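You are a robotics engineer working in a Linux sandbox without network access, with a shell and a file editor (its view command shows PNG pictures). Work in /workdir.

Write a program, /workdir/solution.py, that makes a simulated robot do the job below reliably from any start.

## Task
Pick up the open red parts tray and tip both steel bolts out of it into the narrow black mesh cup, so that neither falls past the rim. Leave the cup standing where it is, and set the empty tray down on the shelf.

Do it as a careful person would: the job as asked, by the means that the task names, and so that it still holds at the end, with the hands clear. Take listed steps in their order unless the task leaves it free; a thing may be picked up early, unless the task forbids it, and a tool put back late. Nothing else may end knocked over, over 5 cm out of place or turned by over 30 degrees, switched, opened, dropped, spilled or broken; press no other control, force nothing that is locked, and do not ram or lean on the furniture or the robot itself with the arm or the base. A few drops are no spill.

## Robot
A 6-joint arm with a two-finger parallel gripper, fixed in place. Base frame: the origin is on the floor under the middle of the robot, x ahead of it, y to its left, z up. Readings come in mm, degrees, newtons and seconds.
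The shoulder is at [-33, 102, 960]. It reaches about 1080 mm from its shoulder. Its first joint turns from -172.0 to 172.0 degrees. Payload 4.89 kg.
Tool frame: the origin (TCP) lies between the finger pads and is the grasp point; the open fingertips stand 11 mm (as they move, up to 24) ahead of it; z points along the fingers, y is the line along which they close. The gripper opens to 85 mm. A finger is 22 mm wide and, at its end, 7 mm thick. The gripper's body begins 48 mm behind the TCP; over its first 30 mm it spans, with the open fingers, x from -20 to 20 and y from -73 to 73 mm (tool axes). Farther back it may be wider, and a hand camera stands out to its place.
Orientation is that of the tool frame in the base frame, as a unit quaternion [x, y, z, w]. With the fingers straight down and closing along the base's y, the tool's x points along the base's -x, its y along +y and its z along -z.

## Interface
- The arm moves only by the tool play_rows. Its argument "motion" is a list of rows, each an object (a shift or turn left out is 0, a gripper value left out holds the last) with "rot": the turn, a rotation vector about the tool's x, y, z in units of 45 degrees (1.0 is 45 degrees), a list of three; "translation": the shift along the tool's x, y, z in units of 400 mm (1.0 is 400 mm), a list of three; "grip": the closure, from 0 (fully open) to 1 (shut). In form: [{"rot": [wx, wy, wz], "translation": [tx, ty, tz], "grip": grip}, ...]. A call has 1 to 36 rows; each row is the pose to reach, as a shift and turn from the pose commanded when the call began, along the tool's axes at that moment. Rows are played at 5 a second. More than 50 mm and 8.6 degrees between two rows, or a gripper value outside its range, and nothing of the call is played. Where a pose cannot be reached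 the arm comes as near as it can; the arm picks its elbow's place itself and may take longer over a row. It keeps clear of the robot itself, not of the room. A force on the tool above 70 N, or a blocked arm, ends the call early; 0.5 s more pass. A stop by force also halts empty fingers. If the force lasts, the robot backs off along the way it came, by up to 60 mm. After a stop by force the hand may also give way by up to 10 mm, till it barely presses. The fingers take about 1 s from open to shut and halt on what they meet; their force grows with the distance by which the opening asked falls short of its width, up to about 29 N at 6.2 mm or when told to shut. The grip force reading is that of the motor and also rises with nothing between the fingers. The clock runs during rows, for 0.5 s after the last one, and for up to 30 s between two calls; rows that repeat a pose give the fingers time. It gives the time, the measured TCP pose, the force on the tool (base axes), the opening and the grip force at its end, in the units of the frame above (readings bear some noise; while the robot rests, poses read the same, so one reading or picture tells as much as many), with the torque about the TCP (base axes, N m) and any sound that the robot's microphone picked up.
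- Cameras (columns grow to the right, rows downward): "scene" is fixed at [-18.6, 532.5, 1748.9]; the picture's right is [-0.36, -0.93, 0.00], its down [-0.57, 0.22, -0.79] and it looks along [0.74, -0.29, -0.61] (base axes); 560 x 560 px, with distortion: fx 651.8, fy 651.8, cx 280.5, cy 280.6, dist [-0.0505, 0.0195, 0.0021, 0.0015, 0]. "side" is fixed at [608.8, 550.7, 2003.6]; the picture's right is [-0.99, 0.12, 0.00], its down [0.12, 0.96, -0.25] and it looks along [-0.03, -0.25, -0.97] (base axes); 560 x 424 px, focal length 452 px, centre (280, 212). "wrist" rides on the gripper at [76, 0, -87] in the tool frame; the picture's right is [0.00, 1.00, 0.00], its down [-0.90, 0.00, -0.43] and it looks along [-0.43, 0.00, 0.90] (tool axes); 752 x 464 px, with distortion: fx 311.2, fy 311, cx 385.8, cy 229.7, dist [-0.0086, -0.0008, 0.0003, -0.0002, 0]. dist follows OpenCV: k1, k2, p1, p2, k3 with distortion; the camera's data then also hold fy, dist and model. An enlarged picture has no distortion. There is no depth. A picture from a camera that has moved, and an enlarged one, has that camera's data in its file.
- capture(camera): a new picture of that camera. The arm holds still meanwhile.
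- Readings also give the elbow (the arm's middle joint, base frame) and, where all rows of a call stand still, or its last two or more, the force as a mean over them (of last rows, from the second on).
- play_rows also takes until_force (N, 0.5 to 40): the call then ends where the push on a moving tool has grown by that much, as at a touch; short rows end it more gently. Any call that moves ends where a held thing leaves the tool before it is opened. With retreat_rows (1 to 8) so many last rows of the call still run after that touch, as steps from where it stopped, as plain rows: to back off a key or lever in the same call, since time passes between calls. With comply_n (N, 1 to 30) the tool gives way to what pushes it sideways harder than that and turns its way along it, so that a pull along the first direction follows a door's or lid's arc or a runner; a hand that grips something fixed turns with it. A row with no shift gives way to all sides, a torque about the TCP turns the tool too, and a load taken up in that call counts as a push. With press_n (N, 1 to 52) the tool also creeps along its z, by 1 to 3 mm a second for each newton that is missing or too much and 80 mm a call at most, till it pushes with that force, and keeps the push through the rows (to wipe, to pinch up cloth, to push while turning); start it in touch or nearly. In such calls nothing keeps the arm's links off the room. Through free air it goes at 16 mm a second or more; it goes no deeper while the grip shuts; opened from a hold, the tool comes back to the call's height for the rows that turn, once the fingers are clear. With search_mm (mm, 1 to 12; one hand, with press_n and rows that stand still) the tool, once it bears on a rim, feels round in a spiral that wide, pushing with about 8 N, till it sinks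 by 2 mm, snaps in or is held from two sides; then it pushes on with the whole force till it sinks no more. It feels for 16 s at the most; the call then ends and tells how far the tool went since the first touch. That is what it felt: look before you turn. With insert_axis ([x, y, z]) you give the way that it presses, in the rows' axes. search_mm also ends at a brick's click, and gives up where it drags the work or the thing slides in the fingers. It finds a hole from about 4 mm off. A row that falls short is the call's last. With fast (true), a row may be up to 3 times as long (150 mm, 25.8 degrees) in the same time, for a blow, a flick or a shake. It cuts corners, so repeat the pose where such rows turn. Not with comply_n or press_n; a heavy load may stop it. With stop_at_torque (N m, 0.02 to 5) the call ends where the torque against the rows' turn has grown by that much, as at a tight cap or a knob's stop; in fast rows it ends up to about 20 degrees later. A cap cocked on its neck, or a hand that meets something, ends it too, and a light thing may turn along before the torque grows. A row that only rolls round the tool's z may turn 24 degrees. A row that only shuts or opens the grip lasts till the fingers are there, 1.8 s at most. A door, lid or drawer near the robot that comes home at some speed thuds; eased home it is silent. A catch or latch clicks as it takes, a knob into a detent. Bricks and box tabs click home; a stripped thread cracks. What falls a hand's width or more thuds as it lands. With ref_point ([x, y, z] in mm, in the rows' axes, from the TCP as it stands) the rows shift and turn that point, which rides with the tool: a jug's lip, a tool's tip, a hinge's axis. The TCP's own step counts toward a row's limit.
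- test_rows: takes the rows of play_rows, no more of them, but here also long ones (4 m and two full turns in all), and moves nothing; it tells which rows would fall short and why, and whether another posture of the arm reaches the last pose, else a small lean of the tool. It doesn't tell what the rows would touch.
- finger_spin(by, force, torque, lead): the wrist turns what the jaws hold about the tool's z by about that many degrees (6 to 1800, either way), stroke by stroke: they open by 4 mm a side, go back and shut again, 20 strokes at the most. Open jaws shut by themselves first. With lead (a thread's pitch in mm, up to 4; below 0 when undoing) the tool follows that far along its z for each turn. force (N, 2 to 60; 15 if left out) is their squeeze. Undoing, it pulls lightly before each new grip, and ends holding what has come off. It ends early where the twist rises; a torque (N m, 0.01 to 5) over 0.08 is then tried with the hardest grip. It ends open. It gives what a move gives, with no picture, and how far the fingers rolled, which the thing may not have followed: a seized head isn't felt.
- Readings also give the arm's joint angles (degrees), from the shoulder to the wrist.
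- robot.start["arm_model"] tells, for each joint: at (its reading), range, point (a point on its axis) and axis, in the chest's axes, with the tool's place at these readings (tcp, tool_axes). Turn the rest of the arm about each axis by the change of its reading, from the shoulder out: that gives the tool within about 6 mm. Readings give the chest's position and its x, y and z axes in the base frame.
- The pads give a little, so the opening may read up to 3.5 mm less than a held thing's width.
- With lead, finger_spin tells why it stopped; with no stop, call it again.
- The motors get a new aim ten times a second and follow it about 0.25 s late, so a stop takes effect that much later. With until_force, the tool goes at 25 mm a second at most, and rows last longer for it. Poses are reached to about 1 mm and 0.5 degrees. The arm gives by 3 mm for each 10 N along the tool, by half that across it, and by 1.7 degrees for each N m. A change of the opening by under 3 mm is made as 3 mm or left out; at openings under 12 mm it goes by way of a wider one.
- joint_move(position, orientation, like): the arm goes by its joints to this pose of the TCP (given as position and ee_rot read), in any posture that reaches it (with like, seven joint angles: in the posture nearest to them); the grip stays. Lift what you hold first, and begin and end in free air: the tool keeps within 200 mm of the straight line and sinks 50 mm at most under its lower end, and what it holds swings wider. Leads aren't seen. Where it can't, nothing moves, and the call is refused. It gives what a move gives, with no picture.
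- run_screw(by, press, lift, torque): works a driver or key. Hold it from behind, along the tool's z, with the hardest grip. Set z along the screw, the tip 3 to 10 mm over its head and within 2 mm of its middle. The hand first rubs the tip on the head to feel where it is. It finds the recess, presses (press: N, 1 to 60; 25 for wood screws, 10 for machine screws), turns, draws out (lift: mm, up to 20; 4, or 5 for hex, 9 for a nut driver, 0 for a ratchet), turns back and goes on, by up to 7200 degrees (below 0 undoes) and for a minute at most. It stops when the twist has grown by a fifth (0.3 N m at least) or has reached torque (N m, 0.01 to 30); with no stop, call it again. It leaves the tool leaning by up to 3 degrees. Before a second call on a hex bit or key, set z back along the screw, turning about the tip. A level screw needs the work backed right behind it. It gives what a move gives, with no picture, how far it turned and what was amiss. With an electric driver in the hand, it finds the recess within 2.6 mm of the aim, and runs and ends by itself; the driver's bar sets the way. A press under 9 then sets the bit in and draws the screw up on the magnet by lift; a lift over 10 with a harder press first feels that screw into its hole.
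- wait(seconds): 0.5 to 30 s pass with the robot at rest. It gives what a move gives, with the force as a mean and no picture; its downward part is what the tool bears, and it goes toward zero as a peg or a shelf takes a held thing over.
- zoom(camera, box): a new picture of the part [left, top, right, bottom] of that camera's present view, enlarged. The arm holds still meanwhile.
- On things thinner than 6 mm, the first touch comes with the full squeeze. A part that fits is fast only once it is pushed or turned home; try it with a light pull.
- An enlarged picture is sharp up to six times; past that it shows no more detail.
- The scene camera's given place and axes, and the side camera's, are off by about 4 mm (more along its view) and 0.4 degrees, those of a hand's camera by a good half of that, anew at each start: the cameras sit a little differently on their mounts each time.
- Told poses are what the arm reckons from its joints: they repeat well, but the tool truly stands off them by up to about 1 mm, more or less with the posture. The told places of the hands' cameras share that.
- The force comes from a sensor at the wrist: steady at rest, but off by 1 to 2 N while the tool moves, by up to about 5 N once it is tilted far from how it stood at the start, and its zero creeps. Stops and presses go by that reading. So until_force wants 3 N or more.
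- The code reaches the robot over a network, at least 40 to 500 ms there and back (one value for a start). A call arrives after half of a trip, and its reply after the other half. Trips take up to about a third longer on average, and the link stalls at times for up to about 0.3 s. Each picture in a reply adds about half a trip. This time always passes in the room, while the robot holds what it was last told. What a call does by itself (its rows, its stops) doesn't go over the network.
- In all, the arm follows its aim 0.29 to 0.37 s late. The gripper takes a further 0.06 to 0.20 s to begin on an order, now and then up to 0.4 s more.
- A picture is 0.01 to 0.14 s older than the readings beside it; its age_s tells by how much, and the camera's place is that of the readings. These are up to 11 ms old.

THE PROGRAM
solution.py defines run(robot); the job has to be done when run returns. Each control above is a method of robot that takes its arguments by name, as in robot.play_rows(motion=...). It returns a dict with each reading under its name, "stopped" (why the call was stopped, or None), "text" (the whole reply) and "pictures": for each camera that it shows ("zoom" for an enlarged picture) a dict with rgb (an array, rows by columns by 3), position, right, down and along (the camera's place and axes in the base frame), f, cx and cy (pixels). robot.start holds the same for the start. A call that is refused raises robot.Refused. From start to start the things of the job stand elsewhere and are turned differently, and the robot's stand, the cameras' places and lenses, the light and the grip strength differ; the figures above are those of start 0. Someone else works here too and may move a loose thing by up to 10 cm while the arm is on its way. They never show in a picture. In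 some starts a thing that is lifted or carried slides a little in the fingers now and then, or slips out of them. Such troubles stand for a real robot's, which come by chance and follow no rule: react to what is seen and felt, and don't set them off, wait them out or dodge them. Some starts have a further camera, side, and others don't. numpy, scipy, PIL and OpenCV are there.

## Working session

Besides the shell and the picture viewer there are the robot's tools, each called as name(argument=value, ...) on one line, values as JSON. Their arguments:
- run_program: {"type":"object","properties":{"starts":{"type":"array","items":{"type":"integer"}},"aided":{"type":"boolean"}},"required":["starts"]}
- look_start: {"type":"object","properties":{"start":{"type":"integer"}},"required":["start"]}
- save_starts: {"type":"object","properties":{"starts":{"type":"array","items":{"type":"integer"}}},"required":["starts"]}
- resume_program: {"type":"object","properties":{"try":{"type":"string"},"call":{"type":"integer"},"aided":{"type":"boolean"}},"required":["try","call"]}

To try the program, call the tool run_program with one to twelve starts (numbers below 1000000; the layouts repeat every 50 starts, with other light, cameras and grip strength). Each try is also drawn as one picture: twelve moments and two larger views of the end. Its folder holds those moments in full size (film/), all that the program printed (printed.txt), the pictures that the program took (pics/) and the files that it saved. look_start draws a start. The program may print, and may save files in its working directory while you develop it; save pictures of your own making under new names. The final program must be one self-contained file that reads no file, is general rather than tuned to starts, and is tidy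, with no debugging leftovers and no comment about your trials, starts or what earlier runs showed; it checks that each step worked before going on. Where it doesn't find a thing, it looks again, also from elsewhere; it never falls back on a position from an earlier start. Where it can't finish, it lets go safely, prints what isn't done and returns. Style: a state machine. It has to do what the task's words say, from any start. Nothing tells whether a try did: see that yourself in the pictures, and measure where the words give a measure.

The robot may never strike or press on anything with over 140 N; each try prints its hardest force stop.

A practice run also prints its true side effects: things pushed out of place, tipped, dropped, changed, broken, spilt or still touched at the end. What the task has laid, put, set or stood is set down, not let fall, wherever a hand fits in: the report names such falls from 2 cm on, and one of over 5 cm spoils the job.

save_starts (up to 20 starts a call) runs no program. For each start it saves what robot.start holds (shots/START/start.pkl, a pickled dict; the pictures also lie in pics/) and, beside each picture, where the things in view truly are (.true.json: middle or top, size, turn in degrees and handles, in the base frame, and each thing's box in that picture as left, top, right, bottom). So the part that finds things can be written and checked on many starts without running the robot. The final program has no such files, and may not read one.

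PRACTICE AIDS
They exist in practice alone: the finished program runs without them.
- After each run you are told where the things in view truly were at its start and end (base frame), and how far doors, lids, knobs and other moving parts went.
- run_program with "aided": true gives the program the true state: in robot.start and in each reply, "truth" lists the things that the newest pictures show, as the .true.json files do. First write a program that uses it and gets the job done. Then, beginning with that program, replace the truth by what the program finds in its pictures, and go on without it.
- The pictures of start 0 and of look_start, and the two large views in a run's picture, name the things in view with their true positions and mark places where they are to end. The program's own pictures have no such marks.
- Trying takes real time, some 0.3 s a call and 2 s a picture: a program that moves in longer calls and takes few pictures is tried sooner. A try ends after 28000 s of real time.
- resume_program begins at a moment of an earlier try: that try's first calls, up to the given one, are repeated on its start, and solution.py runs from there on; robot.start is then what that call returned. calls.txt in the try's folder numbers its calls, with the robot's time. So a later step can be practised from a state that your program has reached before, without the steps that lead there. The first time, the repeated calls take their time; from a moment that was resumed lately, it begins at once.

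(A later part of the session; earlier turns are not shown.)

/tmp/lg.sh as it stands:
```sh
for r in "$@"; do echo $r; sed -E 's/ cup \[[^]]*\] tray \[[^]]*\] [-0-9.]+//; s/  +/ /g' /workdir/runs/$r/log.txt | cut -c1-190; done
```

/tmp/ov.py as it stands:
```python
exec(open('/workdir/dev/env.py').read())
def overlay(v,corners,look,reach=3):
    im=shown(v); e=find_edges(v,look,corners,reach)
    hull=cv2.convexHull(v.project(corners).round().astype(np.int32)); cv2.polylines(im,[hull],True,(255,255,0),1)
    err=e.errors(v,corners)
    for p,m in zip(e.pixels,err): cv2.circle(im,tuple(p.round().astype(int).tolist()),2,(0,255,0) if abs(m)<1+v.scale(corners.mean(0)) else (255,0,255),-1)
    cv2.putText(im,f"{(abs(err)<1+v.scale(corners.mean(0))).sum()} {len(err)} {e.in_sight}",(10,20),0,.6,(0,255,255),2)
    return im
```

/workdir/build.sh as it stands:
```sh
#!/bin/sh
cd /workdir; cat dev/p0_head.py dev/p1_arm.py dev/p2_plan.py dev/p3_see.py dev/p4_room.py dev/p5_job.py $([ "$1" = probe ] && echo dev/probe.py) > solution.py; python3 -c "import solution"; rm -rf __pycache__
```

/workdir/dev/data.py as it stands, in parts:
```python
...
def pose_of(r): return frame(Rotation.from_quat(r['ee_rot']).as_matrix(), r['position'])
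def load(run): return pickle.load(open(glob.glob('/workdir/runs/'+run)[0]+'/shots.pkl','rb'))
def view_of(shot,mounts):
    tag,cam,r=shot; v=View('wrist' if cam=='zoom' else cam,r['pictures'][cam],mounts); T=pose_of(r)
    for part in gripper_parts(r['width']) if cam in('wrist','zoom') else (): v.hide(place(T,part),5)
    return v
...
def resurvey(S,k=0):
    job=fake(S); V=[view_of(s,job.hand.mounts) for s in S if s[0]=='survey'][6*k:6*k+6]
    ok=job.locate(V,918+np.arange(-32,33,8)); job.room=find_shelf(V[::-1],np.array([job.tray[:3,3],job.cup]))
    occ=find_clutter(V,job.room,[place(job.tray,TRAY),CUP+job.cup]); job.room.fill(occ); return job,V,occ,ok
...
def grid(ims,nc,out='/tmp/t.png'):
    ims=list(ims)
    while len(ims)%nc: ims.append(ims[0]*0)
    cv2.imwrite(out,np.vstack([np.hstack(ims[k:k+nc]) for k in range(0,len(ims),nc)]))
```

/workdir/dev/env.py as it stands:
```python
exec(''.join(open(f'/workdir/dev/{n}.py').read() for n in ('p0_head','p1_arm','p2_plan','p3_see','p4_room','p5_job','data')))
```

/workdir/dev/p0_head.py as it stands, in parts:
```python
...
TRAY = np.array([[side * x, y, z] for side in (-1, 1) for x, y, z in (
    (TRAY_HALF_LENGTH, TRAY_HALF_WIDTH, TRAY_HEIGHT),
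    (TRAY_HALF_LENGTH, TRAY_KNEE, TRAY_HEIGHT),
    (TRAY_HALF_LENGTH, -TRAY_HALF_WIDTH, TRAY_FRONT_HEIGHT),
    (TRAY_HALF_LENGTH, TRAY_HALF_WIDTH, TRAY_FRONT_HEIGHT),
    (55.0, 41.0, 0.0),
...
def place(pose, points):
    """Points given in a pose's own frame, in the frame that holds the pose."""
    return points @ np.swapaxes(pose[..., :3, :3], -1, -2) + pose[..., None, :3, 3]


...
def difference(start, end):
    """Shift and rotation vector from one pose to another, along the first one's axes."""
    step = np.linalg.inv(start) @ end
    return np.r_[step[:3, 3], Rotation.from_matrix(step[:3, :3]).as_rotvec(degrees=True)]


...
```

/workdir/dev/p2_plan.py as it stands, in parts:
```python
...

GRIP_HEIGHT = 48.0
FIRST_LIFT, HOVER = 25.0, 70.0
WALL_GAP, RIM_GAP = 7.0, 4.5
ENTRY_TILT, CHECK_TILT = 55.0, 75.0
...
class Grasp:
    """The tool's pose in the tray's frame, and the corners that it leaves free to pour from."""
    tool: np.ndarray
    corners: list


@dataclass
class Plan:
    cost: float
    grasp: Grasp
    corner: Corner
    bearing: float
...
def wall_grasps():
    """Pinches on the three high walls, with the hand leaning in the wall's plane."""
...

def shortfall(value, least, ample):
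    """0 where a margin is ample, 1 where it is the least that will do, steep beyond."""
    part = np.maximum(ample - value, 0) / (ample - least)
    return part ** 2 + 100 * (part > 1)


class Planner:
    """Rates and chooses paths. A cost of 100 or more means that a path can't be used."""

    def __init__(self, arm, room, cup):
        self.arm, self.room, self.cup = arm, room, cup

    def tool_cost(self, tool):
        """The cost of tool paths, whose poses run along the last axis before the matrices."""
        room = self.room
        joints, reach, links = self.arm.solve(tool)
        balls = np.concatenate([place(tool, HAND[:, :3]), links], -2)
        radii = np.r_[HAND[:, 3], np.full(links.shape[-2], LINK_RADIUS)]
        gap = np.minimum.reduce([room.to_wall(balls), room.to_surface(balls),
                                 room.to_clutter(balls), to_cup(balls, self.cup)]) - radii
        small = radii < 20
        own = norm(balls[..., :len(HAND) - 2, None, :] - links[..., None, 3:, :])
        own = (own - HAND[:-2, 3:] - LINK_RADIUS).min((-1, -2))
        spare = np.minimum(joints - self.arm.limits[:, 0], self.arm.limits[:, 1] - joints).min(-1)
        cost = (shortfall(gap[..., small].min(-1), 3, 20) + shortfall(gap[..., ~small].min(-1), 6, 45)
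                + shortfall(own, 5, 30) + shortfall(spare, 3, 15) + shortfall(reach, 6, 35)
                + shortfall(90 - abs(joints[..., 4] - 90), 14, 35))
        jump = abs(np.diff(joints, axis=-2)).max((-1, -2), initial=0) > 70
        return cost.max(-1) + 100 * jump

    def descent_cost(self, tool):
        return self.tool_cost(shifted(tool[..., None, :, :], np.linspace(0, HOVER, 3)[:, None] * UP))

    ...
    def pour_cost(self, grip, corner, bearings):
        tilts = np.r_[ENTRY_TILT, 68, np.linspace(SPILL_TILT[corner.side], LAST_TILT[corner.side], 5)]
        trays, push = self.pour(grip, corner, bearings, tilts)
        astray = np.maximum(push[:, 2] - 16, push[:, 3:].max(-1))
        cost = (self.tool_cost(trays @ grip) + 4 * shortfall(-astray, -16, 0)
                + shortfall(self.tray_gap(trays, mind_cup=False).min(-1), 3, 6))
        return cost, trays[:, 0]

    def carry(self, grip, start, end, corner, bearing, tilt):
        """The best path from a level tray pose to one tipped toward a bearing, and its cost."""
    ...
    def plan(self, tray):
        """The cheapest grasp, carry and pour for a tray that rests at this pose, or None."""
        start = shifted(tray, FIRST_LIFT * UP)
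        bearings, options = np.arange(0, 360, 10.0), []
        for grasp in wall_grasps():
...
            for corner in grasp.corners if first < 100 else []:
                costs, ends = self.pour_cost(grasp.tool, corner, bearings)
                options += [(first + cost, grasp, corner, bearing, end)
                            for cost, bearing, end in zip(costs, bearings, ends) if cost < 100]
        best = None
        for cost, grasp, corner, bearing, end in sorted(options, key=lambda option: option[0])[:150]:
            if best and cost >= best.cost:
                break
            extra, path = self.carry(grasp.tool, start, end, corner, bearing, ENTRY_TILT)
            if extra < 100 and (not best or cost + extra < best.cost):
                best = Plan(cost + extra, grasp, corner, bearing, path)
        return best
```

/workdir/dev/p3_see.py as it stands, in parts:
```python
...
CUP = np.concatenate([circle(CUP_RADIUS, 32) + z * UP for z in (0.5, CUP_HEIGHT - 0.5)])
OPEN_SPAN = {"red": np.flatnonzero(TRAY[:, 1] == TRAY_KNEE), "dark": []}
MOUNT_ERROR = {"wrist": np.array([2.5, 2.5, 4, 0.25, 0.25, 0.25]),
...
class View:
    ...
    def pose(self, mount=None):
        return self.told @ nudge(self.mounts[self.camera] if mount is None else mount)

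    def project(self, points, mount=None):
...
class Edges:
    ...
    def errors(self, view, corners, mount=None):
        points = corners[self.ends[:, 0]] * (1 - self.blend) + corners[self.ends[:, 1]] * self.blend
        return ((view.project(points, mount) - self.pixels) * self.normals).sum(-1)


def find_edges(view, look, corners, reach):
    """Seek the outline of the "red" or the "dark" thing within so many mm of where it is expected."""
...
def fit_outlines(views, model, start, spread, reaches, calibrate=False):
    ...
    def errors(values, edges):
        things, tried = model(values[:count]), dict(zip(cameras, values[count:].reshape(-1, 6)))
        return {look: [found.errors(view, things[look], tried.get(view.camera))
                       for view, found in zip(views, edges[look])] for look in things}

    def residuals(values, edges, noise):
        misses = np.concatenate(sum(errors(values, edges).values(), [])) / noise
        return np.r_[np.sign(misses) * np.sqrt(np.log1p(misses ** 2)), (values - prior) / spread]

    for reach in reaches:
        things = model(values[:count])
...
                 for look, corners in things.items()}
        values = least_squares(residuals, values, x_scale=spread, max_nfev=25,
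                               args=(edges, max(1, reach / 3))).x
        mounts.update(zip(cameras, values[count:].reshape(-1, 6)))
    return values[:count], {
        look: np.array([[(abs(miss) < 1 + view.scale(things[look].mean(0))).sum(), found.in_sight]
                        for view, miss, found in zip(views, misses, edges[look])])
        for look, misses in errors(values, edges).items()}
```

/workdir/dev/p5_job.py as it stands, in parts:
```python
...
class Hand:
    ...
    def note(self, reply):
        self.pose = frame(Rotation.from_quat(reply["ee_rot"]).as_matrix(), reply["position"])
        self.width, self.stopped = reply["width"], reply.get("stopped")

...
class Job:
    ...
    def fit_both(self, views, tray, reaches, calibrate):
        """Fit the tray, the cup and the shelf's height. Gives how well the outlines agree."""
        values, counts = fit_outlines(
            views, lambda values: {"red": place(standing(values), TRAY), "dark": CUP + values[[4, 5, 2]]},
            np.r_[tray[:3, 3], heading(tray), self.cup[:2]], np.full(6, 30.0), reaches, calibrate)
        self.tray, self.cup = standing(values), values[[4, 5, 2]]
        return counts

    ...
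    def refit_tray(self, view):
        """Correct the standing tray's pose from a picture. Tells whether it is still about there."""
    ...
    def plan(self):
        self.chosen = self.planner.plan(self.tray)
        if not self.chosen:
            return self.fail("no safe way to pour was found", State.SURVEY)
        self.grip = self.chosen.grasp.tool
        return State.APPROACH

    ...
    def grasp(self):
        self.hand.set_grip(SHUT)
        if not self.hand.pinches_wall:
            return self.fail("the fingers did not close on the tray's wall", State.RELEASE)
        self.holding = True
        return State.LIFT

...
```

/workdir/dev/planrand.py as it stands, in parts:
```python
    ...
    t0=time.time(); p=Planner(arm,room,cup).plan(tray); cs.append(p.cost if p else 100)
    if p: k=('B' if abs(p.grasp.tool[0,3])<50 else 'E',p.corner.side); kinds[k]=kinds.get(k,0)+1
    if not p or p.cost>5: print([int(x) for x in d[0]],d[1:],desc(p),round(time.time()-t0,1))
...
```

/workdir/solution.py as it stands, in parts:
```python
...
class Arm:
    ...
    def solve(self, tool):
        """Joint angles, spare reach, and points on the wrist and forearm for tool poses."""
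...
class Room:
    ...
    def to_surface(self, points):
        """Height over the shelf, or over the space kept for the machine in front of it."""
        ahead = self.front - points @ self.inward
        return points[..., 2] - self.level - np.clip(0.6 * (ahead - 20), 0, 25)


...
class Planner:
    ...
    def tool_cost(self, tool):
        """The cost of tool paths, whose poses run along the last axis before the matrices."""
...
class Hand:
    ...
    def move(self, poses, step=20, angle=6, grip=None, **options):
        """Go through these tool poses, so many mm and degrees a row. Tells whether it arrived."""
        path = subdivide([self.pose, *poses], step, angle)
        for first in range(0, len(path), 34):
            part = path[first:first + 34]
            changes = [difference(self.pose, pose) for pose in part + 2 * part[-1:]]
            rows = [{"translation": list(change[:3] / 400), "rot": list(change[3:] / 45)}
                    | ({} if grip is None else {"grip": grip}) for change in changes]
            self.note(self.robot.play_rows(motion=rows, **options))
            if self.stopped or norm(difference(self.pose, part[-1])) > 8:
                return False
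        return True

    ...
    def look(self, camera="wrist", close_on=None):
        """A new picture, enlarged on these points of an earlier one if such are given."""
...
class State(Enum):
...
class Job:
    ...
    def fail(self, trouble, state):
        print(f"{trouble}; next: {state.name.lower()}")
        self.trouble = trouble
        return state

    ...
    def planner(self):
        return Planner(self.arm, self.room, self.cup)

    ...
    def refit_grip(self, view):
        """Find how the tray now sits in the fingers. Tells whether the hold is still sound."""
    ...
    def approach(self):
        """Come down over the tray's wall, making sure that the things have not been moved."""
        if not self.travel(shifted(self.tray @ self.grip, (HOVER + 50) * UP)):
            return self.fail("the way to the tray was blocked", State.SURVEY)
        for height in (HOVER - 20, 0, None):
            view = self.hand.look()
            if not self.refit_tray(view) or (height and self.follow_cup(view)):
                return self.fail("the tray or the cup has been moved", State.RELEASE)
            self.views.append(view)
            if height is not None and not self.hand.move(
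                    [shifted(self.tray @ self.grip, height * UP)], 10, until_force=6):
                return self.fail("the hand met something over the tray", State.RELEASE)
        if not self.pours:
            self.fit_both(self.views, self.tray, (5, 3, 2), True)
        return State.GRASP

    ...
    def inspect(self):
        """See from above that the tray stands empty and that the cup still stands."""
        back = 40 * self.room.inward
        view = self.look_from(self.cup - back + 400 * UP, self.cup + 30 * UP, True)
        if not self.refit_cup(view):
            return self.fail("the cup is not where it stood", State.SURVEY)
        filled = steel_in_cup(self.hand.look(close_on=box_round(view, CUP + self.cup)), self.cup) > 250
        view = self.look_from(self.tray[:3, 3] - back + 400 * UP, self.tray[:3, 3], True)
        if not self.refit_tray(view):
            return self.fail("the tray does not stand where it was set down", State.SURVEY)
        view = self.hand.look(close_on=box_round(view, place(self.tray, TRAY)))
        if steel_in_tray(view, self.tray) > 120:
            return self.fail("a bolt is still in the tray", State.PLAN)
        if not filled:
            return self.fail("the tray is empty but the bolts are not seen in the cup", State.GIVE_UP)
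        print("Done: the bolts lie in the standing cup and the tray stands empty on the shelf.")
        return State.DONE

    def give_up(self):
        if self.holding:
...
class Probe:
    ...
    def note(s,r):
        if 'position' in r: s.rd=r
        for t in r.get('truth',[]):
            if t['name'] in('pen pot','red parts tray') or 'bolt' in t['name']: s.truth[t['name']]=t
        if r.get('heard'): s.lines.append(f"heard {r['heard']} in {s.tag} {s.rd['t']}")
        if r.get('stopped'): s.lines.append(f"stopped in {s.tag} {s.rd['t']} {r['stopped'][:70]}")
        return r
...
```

View /tmp/t.png

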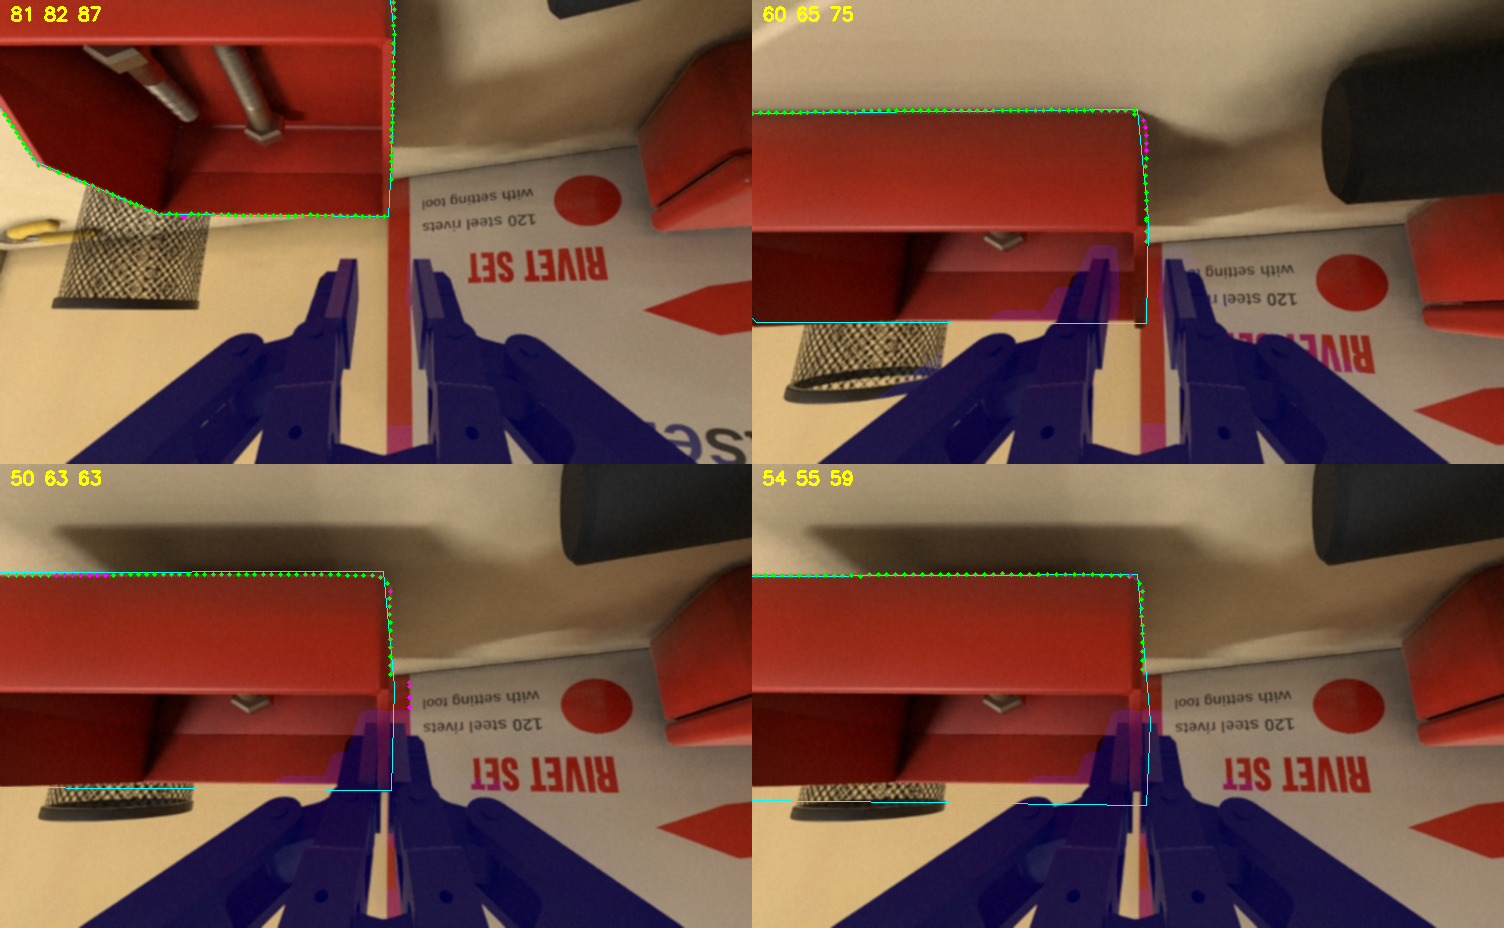

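```bash
cd /workdir; python3 - <<'E'
exec(open('/tmp/ov.py').read())
S=load('013_start67')
job,V,occ,ok=resurvey(S,2)
for k in (26,28,29,30,31,32):
    T=pose_of(S[k][2]); q,reach,links=job.arm.solve(T); room=job.room
    print(k,q.round(),(room.to_surface(links)-50).round(),'ahead',(room.front-links@room.inward).round(),'z',(links[:,2]-room.level).round(), job.planner.tool_cost(T[None]).round(1))
E
for r in runs/013*; do echo $r $(grep -o 'cam-\?[0-9.]*' $r/log.txt | tr '\n' ' ') $(grep -B3 '^aim' $r/log.txt | grep -v '^aim\|^carry' | tr -s ' \n' ' ') $(grep '^aim\|^lift\|^set_down' $r/log.txt | grep -o 'drift.*' | tr -s ' ' | head -3| tr '\n' ' '); done
python3 - <<'E'
s=open('/workdir/solution.py').read()
s=s.replace("for first in range(0, len(path), 34):\n            part = path[first:first + 34]","N=3 if self.robot.tag=='carry' else 34\n        for first in range(0, len(path), N):\n            part = path[first:first + N]")
s=s.replace("        if r.get('heard')","        if s.tag=='carry': s.lines.append(f\"{r['t']} {r['position']} {r['force']} {s.truth['pen pot']['centre']} {s.truth['red parts tray']['centre']}\")\n        if r.get('heard')")
s=s.replace('''        view = self.hand.look()
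        if not self.refit_grip(view):
            return self.fail("the tray has slid''','''        return State.DONE
        if not self.refit_grip(view):
            return self.fail("the tray has slid''')
open('/workdir/solution.py','w').write(s)
E
```

```text
26 [ 27.  23. 114. 186.  92.   2.] [115.  61.  76.  76. 119. 161. 218.] ahead [109. 152. 161. 186. 220. 258. 310.] z [190. 136. 151. 151. 194. 236. 293.] 0.0
28 [ 27.  29. 116. 208.  92.   1.] [ 65.   2.  20.  20.  68. 116. 181.] ahead [124. 154. 167. 192. 219. 251. 294.] z [140.  77.  95.  95. 143. 191. 256.] 101.2
29 [ 26.  30. 117. 215.  91.   1.] [ 54. -11.   8.   8.  57. 106. 172.] ahead [128. 152. 168. 193. 219. 249. 290.] z [129.  64.  83.  83. 132. 181. 247.] 102.1
30 [ 26.  30. 117. 219.  91.   1.] [ 53. -13.   6.   6.  55. 105. 171.] ahead [132. 153. 170. 195. 221. 251. 291.] z [128.  62.  81.  81. 130. 180. 246.] 102.2
31 [ 26.  32. 117. 221.  92.   1.] [ 43. -24.  -5.  -5.  45.  95. 162.] ahead [131. 151. 168. 193. 217. 246. 285.] z [118.  51.  70.  70. 120. 170. 237.] 103.1
32 [ 26.  32. 117. 223.  91.   1.] [ 42. -25.  -6.  -6.  44.  95. 162.] ahead [133. 151. 168. 193. 217. 246. 285.] z [117.  50.  69.  69. 119. 170. 237.] 103.2
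runs/013_start50 cam0.8 refit_grip True [[80, 80]] refit_cup True [[68, 75]] drift [-1.8 1.3 0.5 -0.9 -0. -0.3] drift [-2.3 1.2 -0.5 -0.3 -0.2 0.5] drift [-1.6 1.5 0.1 -0.5 0.3 -0.2]
runs/013_start51 cam0.5 cam0.5 refit_grip True [[80, 87]] refit_cup False [[5, 50]] follow_cup True ('scene', 0.81) -- refit_grip True [[90, 91]] refit_cup True [[56, 59]] drift [1.4 0.7 0.5 0.4 0. 0. ] drift [ 3.4 -0.2 1.9 0.6 -0.1 -0.2] drift [ 2.7 1. -2.5 0.8 0.3 0.2]
runs/013_start52 cam0.8 refit_grip True [[78, 87]] refit_cup False [[36, 61]] follow_cup False ('wrist', 0.6) drift [-0.3 0.8 -0.5 0.4 -0. 0. ] drift [ 0.2 0.8 0. 1. -0.1 -0. ] drift [-1.5 1.1 -1.4 0.9 -3.9 0.2]
runs/013_start53 cam0.5 refit_grip True [[66, 76]] refit_cup True [[55, 68]] drift [ 0.3 -0.5 1.9 0.2 0.1 -0.2] drift [ 5.6 0.7 0.2 0.3 -9.2 -0.4] drift [ 3.6 -0.5 -3. 0.3 -12. -0.3]
runs/013_start54 cam0.8 refit_grip True [[73, 74]] refit_cup False [[52, 101]] follow_cup False ('wrist', 0.78) drift [-2.2 -0.6 -2.7 0.2 0. 0.1] drift [-1. -0.3 -4.5 0.3 0.3 -0.2] drift [ 0.8 -0.2 -4.1 0.1 -1.5 0.1]
runs/013_start56 cam0.8 refit_grip True [[92, 92]] refit_cup True [[65, 83]] drift [-0.3 -0.5 -1.5 -0.4 -0.3 0.1] drift [ 3.6 1. -5.9 -0.9 -6.2 0.8] drift [ 9.6 -0.4 -6.7 -0.4 -12.8 -0. ]
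runs/013_start58 cam0.8 refit_grip True [[83, 86]] refit_cup False [[31, 59]] follow_cup False ('wrist', 0.59) drift [-1.8 -0.6 -2.2 0.6 -0.3 -0.1] drift [-1.6 -1.2 -1.2 1.1 -0.6 -0.2] drift [-2. -0.6 -2.2 0.7 -0.3 -0.1]
runs/013_start59 cam0.8 refit_grip True [[70, 70]] refit_cup True [[91, 101]] drift [-0.2 -0.6 0.8 0.1 0.1 -0. ] drift [ 1. -0.6 0. 0.6 -0.2 -0.1] drift [-0.3 -0.6 0.9 0.4 -0. -0.1]
runs/013_start60 cam0.8 refit_grip True [[80, 84]] refit_cup False [[33, 78]] follow_cup False ('wrist', 0.65) drift [-0.1 -0.5 -0. 0.2 -0.1 -0.3] drift [-0.5 -0.8 1.4 0.5 -0. -0. ] drift [ 0.1 -0.8 0.2 0.3 -0.2 -0.3]
runs/013_start62 cam0.8 refit_grip True [[88, 89]] refit_cup False [[35, 66]] follow_cup False ('side', 0.41) drift [-1.2 -0.9 -0.1 0.9 -0. -0.2] drift [-1.5 0.3 0.3 0.7 -0.1 -0.5] drift [-0.5 -0.7 -0.5 0.6 -1.9 -0.3]
runs/013_start65 cam0.8 refit_grip True [[85, 92]] refit_cup True [[43, 63]] drift [-1.4 0.3 -2.1 0.5 -0.1 -0.2] drift [-1.5 0.9 -1.8 1. -0.1 -0.3] drift [ 0.7 0.2 -2.6 0.7 -3.2 -0.2]
runs/013_start67 cam-0.8 cam-0.8 cam-0.8 cam-0.8 refit_grip True [[51, 56]] refit_cup True [[29, 29]] -- refit_grip True [[82, 100]] refit_cup True [[45, 45]] drift [-3.2 -0.7 3. 0.4 -9.5 -0.1] drift [ -5. -1.7 4.1 0.2 -13.3 -0. ] drift [-13.7 -2.8 5.8 -0.4 -23.4 -0.5]
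```

run_program(starts=[51], aided=true)

```text
start 51: the program ran to its end; ended at 98 s after 40 calls; force stops 0; side effects: red tray tipped; red tray is still touched; picture: runs/014_start51/film.png
truly, at the start (base frame, mm): red parts tray middle [714.0, 323.0, 944.0], turned 51.0 degrees; pen pot middle [771.0, 204.0, 967.0], turned 6.0 degrees; medium hex bolt middle [713.0, 324.0, 929.0], turned 48.0 degrees; short hex bolt middle [739.0, 345.0, 929.0], turned -135.0 degrees
truly, at the end (base frame, mm): red parts tray middle [754.0, 235.0, 1096.0], turned -13.0 degrees; pen pot middle [771.0, 204.0, 967.0], turned 6.0 degrees; medium hex bolt middle [770.0, 240.0, 1062.0], turned -18.0 degrees; short hex bolt middle [780.0, 237.0, 1052.0], turned -84.0 degrees; hand wheel middle [559.0, 219.0, 835.0], turned to 0.0 degrees (shut 0.0, open 360.0); pliers middle [1006.0, 157.0, 926.0], turned -45.0 degrees; rivet set box middle [602.0, 607.0, 1018.0], turned -45.0 degrees
truly, parts that move: bit case snap lid turns from 0 (shut) to 100 (open) degrees: -0 at the start, -0 to -0 on the way, -0 at the end; hand wheel turns from 0 (shut) to 360 (open) degrees: 0 at the start, 0 to 0 on the way, 0 at the end
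plan 0.4 1 -1 b270 at[-56.2   6. ] z[-0.  -0.5 -0.9] cam0.5
```

```bash
cd /workdir; ./build.sh probe; sh /tmp/lg.sh 014_start51 | tail -32
```

```text
014_start51
find t=0.0 w=85.2 ff=0.1 cup [768. 204. 920.]
overview t=6.9 w=21.9 ff=0.1 | ERR tray [ 2.5 -2.3 -5.8] cup [ 3.7 -1.2 -6. ]
survey t=32.5 w=21.9 ff=0.0 room 45.1 638 900 mount [-0.6 1.2 -4. -0.2 0.2 0.2] | ERR tray [ 1.4 -0.2 -0.6] cup [ 1.5 0.1 -0.8]
plan t=32.5 w=21.9 ff=0.0 plan 0.4 1 -1 b270 at[-56.2 6. ] z[-0. -0.5 -0.9] cam0.5 | ERR tray [ 1.4 -0.2 -0.6] cup [ 1.5 0.1 -0.8]
 refit_tray True [[104, 104]]
 follow_cup False ('wrist', 1.04)
 refit_tray True [[110, 110]]
 refit_tray True [[109, 109]]
approach t=62.5 w=21.9 ff=0.0 | ERR tray [ 1.4 -0.1 -0.6] cup [ 0.8 -0.3 -0.8]
grasp t=65.9 w=3.2 ff=24.0 | ERR tray [ 1.9 -0.6 -0.2] cup [ 0.8 -0.3 -0.8]
 refit_grip True [[90, 91]]
lift t=68.1 w=3.2 ff=23.8 drift [1.1 1. 0.3 0.6 0.3 0. ] | ERR tray [ 0.8 0.8 -1.2] cup [ 0.8 -0.3 -0.8]
70.6 [668.2, 273.7, 1013.0] [-0.4, 0.7, -1.4] [771.0, 204.0, 967.0] [707.0, 315.0, 988.0]
72.5 [658.2, 263.7, 1046.2] [-0.5, 0.3, -1.8] [771.0, 204.0, 967.0] [696.0, 305.0, 1021.0]
74.5 [647.5, 253.4, 1079.2] [-0.1, 0.3, -1.7] [771.0, 204.0, 967.0] [686.0, 295.0, 1054.0]
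76.5 [648.0, 255.5, 1080.1] [-0.2, 0.4, -1.5] [771.0, 204.0, 967.0] [693.0, 290.0, 1054.0]
78.5 [651.2, 258.7, 1081.8] [0.0, 0.0, -1.8] [771.0, 204.0, 967.0] [701.0, 285.0, 1055.0]
80.4 [655.2, 264.6, 1085.6] [0.0, 0.0, -1.5] [771.0, 204.0, 967.0] [708.0, 282.0, 1058.0]
82.4 [661.7, 267.6, 1091.7] [0.5, 0.1, -1.3] [771.0, 204.0, 967.0] [715.0, 277.0, 1062.0]
84.3 [669.8, 269.9, 1100.1] [0.4, 0.3, -1.8] [771.0, 204.0, 967.0] [722.0, 273.0, 1067.0]
86.3 [680.0, 272.2, 1111.0] [0.3, 0.3, -2.0] [771.0, 204.0, 967.0] [730.0, 269.0, 1074.0]
88.3 [691.5, 271.9, 1122.3] [0.5, 0.3, -1.9] [771.0, 204.0, 967.0] [737.0, 266.0, 1081.0]
90.3 [701.8, 268.0, 1134.9] [-0.1, 0.1, -1.7] [771.0, 204.0, 967.0] [744.0, 262.0, 1091.0]
92.3 [712.4, 260.1, 1140.4] [0.2, 0.6, -1.7] [771.0, 204.0, 967.0] [752.0, 258.0, 1093.0]
93.9 [714.6, 258.0, 1139.2] [0.2, 0.3, -2.0] [771.0, 204.0, 967.0] [754.0, 257.0, 1092.0]
95.8 [714.5, 230.0, 1141.0] [-0.2, 0.6, -1.5] [771.0, 204.0, 967.0] [754.0, 241.0, 1095.0]
97.4 [714.2, 219.9, 1140.3] [-0.2, 0.7, -2.0] [771.0, 204.0, 967.0] [754.0, 235.0, 1096.0]
carry t=97.4 w=3.2 ff=23.5 | ERR tray [ 1. -4.2 -0.4] cup [ 0.8 -0.3 -0.8]
aim t=97.4 w=3.2 ff=23.5 drift [1.1 1. 0.3 0.6 0.3 0. ] | ERR tray [ 1. -4.2 -0.4] cup [ 0.8 -0.3 -0.8]
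```

```bash
cd /workdir; python3 - <<'E'
exec(open('/tmp/ov.py').read())
ims=[]
for r in ('013_start53','013_start56','012_start11','013_start52'):
    S=load(r); job,V,occ,ok=resurvey(S)
    job.chosen=job.planner.plan(job.tray); job.grip=job.chosen.grasp.tool; job.views=V
    for s in S:
        if s[0]=='approach' and s[1]=='wrist': v=view_of(s,job.hand.mounts); job.refit_tray(v); V.append(v)
    job.fit_both(V,job.tray,(5,3,2),True)
    for s in S:
        if s[0] in('lift','aim','set_down') and s[1]=='wrist':
            job.hand.note(s[2]); v=view_of(s,job.hand.mounts); job.refit_grip(v); v=view_of(s,job.hand.mounts)
            im=overlay(v,place(job.held_tray,TRAY),'red')
            hull=cv2.convexHull(v.project(place(job.hand.pose@np.linalg.inv(job.chosen.grasp.tool),TRAY)).round().astype(np.int32)); cv2.polylines(im,[hull],True,(255,255,255),1)
            cv2.putText(im,str(difference(job.chosen.grasp.tool,job.grip)),(10,45),0,.7,(0,255,255),2)
            ims.append(cv2.resize(im,(520,320),interpolation=cv2.INTER_AREA))
grid(ims,3)
E
```

```text
(no output)
```

View /tmp/t.png

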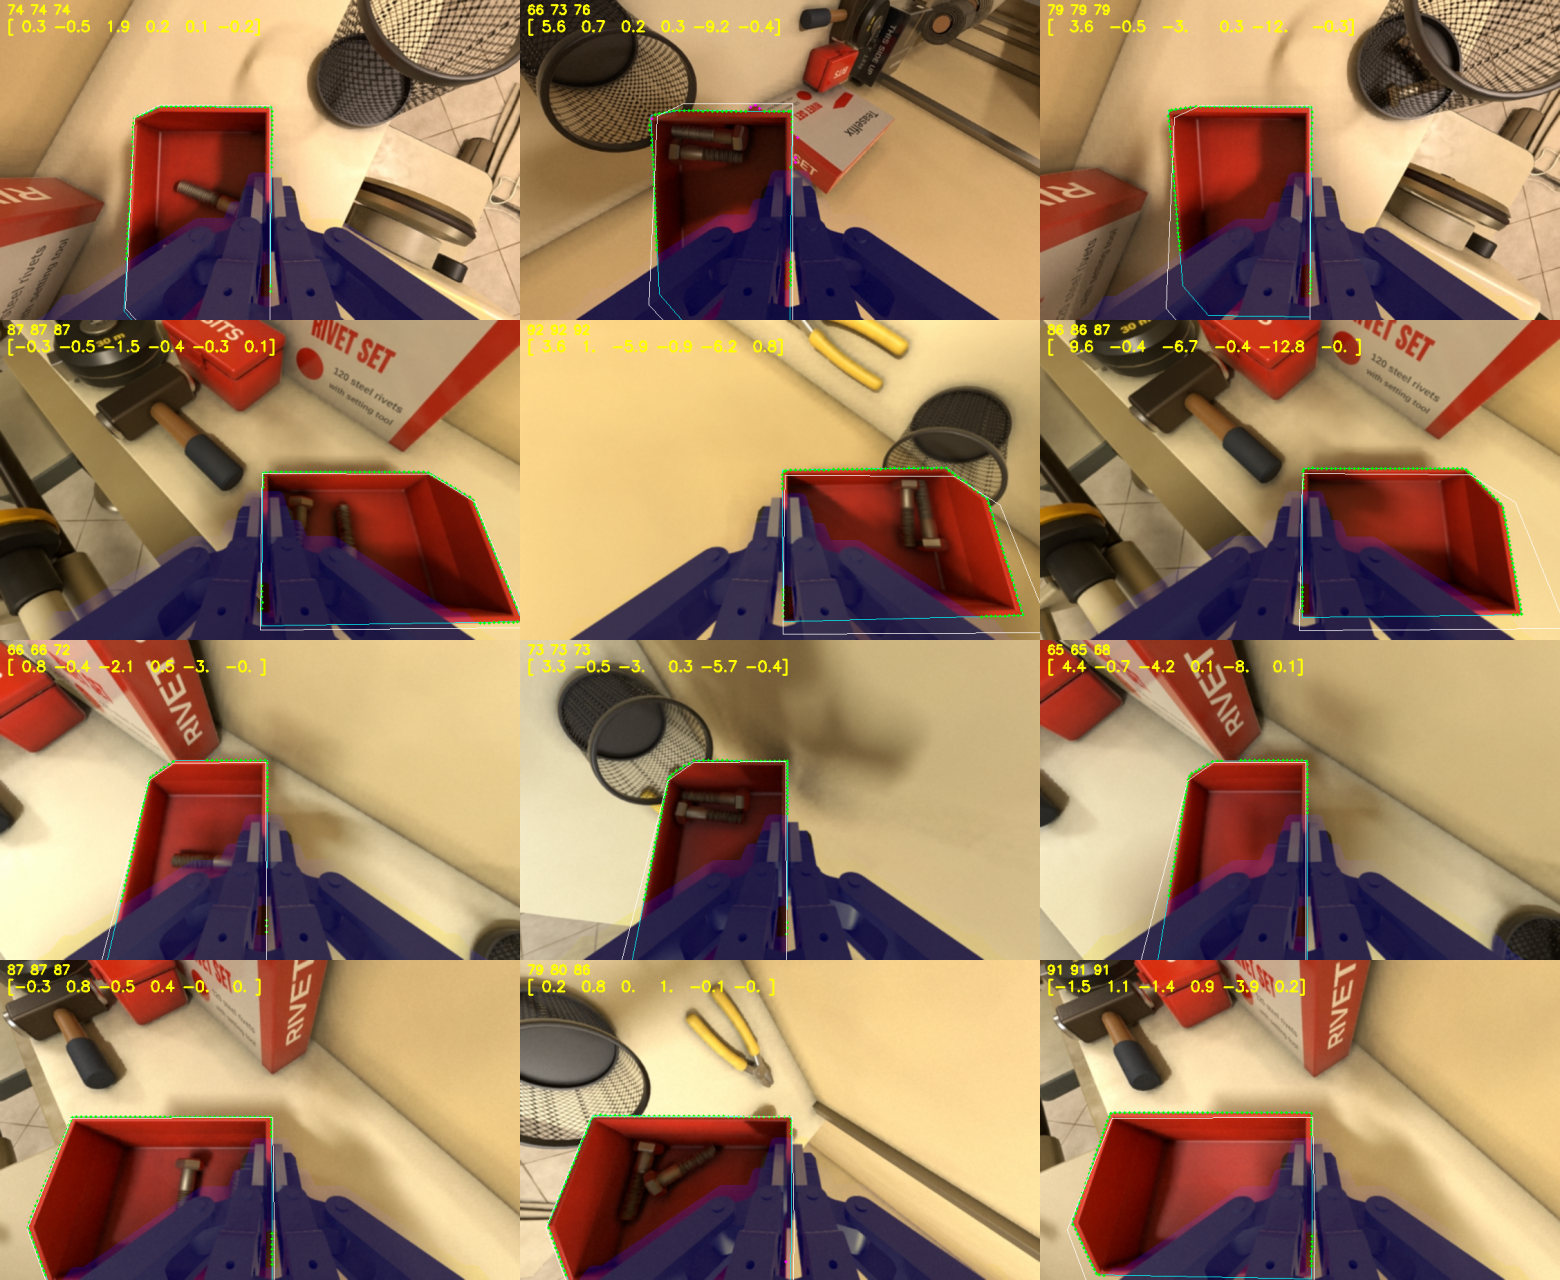

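```bash
cd /workdir; cat >> /tmp/ov.py <<'E'
def replay(r,k=0):
    S=load(r); job,V,occ,ok=resurvey(S,k)
    job.chosen=job.planner.plan(job.tray); job.grip=job.chosen.grasp.tool; job.views=V
    for s in [s for s in S if s[0]=='approach' and s[1]=='wrist'][:3]:
        v=view_of(s,job.hand.mounts); job.refit_tray(v); V.append(v)
    job.fit_both(V,job.tray,(5,3,2),True); return S,job
E
python3 - <<'E'
exec(open('/tmp/ov.py').read())
ims=[]
for r in ('013_start52','013_start54','013_start58','013_start60','013_start62','013_start65'):
    S,job=replay(r)
    for s in S:
        if s[0] in('aim',) and s[1]=='wrist':
            job.hand.note(s[2]); v=view_of(s,job.hand.mounts); job.refit_grip(v)
            im=overlay(v,CUP+job.cup,'dark')
            ims.append(cv2.resize(im,(640,395),interpolation=cv2.INTER_AREA))
grid(ims,2)
E
```

```text
(no output)
```

View /tmp/t.png

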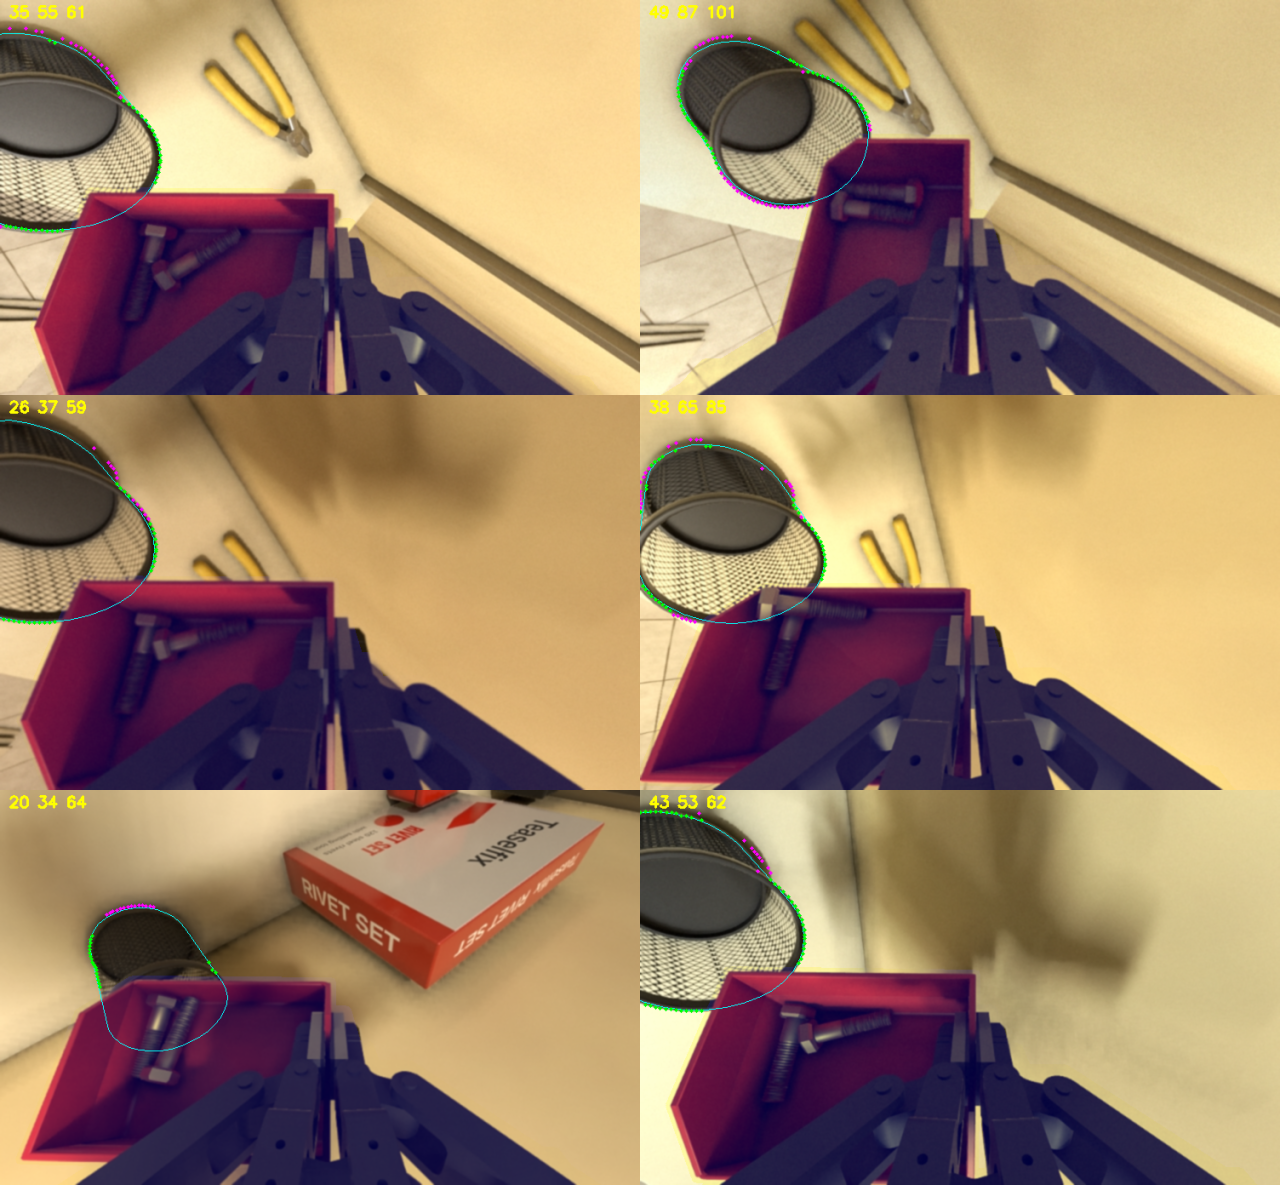

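```bash
cd /workdir; cp -r dev /tmp/dev_013; python3 - <<'E'
def sub(f,a,b):
    s=open(f).read(); assert s.count(a)==1,(f,a,s.count(a)); open(f,'w').write(s.replace(a,b))
def between(f,a,b,new):
    s=open(f).read(); i=s.index(a); j=s.index(b,i) if b else len(s); open(f,'w').write(s[:i]+new+s[j:])
P='dev/p3_see.py'
sub(P,'''OPEN_SPAN = {''','''TOLERANCE = {"red": 1.0, "dark": 2.2}
OPEN_SPAN = {''')
between(P,'    def residuals(values, edges, noise):',None,'''    def residuals(values, edges, noise):
        misses = np.concatenate([miss / size for look, misses in errors(values, edges).items()
                                 for miss, size in zip(misses, noise[look])])
        return np.r_[0.5 * np.sign(misses) * np.sqrt(np.log1p(misses ** 2)), (values - prior) / spread]

    for reach in reaches:
        things = model(values[:count])
        edges = {look: [find_edges(view, look, corners, reach) for view in views]
                 for look, corners in things.items()}
        scales = {look: np.array([view.scale(corners.mean(0)) for view in views])
                  for look, corners in things.items()}
        noise = {look: np.hypot(0.8, scale * max(0.8, reach / 4)) for look, scale in scales.items()}
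        values = least_squares(residuals, values, x_scale=spread, max_nfev=25, args=(edges, noise)).x
        mounts.update(zip(cameras, values[count:].reshape(-1, 6)))
    return values[:count], {
        look: np.array([[(abs(miss) < 1 + TOLERANCE[look] * scale).sum(), found.in_sight]
                        for scale, miss, found in zip(scales[look], misses, edges[look])])
        for look, misses in errors(values, edges).items()}
''')
P='dev/p2_plan.py'
between(P,'def shortfall(','class Planner','''def shortfall(value, least, ample):
    """0 where a margin is ample, 1 where it is the least to plan with, steep beyond."""
    part = np.maximum(ample - value, 0) / (ample - least)
    return part ** 2 + 6 * UNSAFE * np.maximum(part - 1, 0)


''')
sub(P,'GRIP_HEIGHT = 48.0\n','UNSAFE = 100.0\nGRIP_HEIGHT = 48.0\n')
sub(P,'Rates and chooses paths. A cost of 100 or more means that a path can\'t be used.','Rates and chooses paths. A cost of UNSAFE or more means that a margin is used up.')
sub(P,'+ 100 * jump','+ UNSAFE * jump')
sub(P,'''    corners: list

''','''    corners: list

    @property
    def blindness(self):
        """A cost for a camera that hangs low, from where it can't see how the tray is held."""
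        return 15 * max(-0.2 - self.tool[2, 0], 0)

''')
between(P,'        for grasp in wall_grasps():',None,'''        for grasp in wall_grasps():
            first = self.descent_cost(tray @ grasp.tool) + grasp.blindness
            for corner in grasp.corners if first < UNSAFE else []:
                costs, ends = self.pour_cost(grasp.tool, corner, bearings)
                options += [(first + cost, grasp, corner, bearing, end)
                            for cost, bearing, end in zip(costs, bearings, ends) if cost < UNSAFE]
        best = None
        for cost, grasp, corner, bearing, end in sorted(options, key=lambda option: option[0])[:150]:
            if cost >= (best.cost if best else UNSAFE):
                break
            extra, path = self.carry(grasp.tool, start, end, corner, bearing, ENTRY_TILT)
            if cost + extra < (best.cost if best else UNSAFE):
                best = Plan(cost + extra, grasp, corner, bearing, path)
        return best
''')
sub('dev/planrand.py',"k=('B' if abs(p.grasp.tool[0,3])<50 else 'E',p.corner.side)","k=('B' if abs(p.grasp.tool[0,3])<50 else 'E',p.corner.side,'dn' if p.grasp.blindness>2 else '')")
E
(timeout 500 python3 dev/planrand.py 1 150 > /tmp/pr1.txt 2>&1 &) ; timeout 500 python3 dev/planrand.py 2 150 > /tmp/pr2.txt 2>&1; sleep 8; cat /tmp/pr1.txt /tmp/pr2.txt | cut -c1-200
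```

```text
[-50, 100] (214, 197, -7, 350, 115) NONE 0.0
[-50, 0] (163, 98, -38, 285, 220) cost 7.15 grip [ 0. 41.] lean 50 cam up corner (-1, -1) bearing -5  0.8
[50, 50] (244, 189, -26, 535, 101) cost 10.66 grip [56.  7.] lean 50 cam dn corner (-1, 1) bearing -105  0.2
[0, 0] (268, 185, -20, 482, 107) cost 9.11 grip [56.  7.] lean 50 cam dn corner (-1, 1) bearing -115  0.5
[0, 100] (236, 159, -25, 508, 110) cost 10.69 grip [56.  7.] lean 50 cam dn corner (-1, 1) bearing -95  0.2
[0.3 0.9 1.5 2. ] 0.006666666666666667 {('B', -1, ''): 36, ('E', -1, ''): 64, ('E', 1, ''): 46, ('E', 1, 'dn'): 3}
[-50, 100] (180, 161, -13, 388, 86) cost 9.04 grip [56.  7.] lean 50 cam dn corner (-1, 1) bearing -95  0.2
[0, 0] (195, 134, -24, 335, 94) cost 10.67 grip [-56.   7.] lean 50 cam dn corner (1, 1) bearing 35  0.5
[50, 0] (190, 69, -25, 310, 218) cost 42.29 grip [ 0. 41.] lean 50 cam up corner (-1, -1) bearing -15  0.9
[0, 50] (221, 156, 151, 446, 75) cost 7.38 grip [-56.   4.] lean 40 cam dn corner (1, -1) bearing -95  0.5
[50, 0] (161, 137, 61, 309, 220) cost 15.64 grip [ 0. 41.] lean 50 cam dn corner (1, -1) bearing -5  0.8
[0.3 0.9 1.4 2.2] 0.0 {('E', -1, ''): 71, ('E', 1, 'dn'): 2, ('B', -1, ''): 33, ('E', 1, ''): 42, ('E', -1, 'dn'): 1, ('B', -1, 'dn'): 1}
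```

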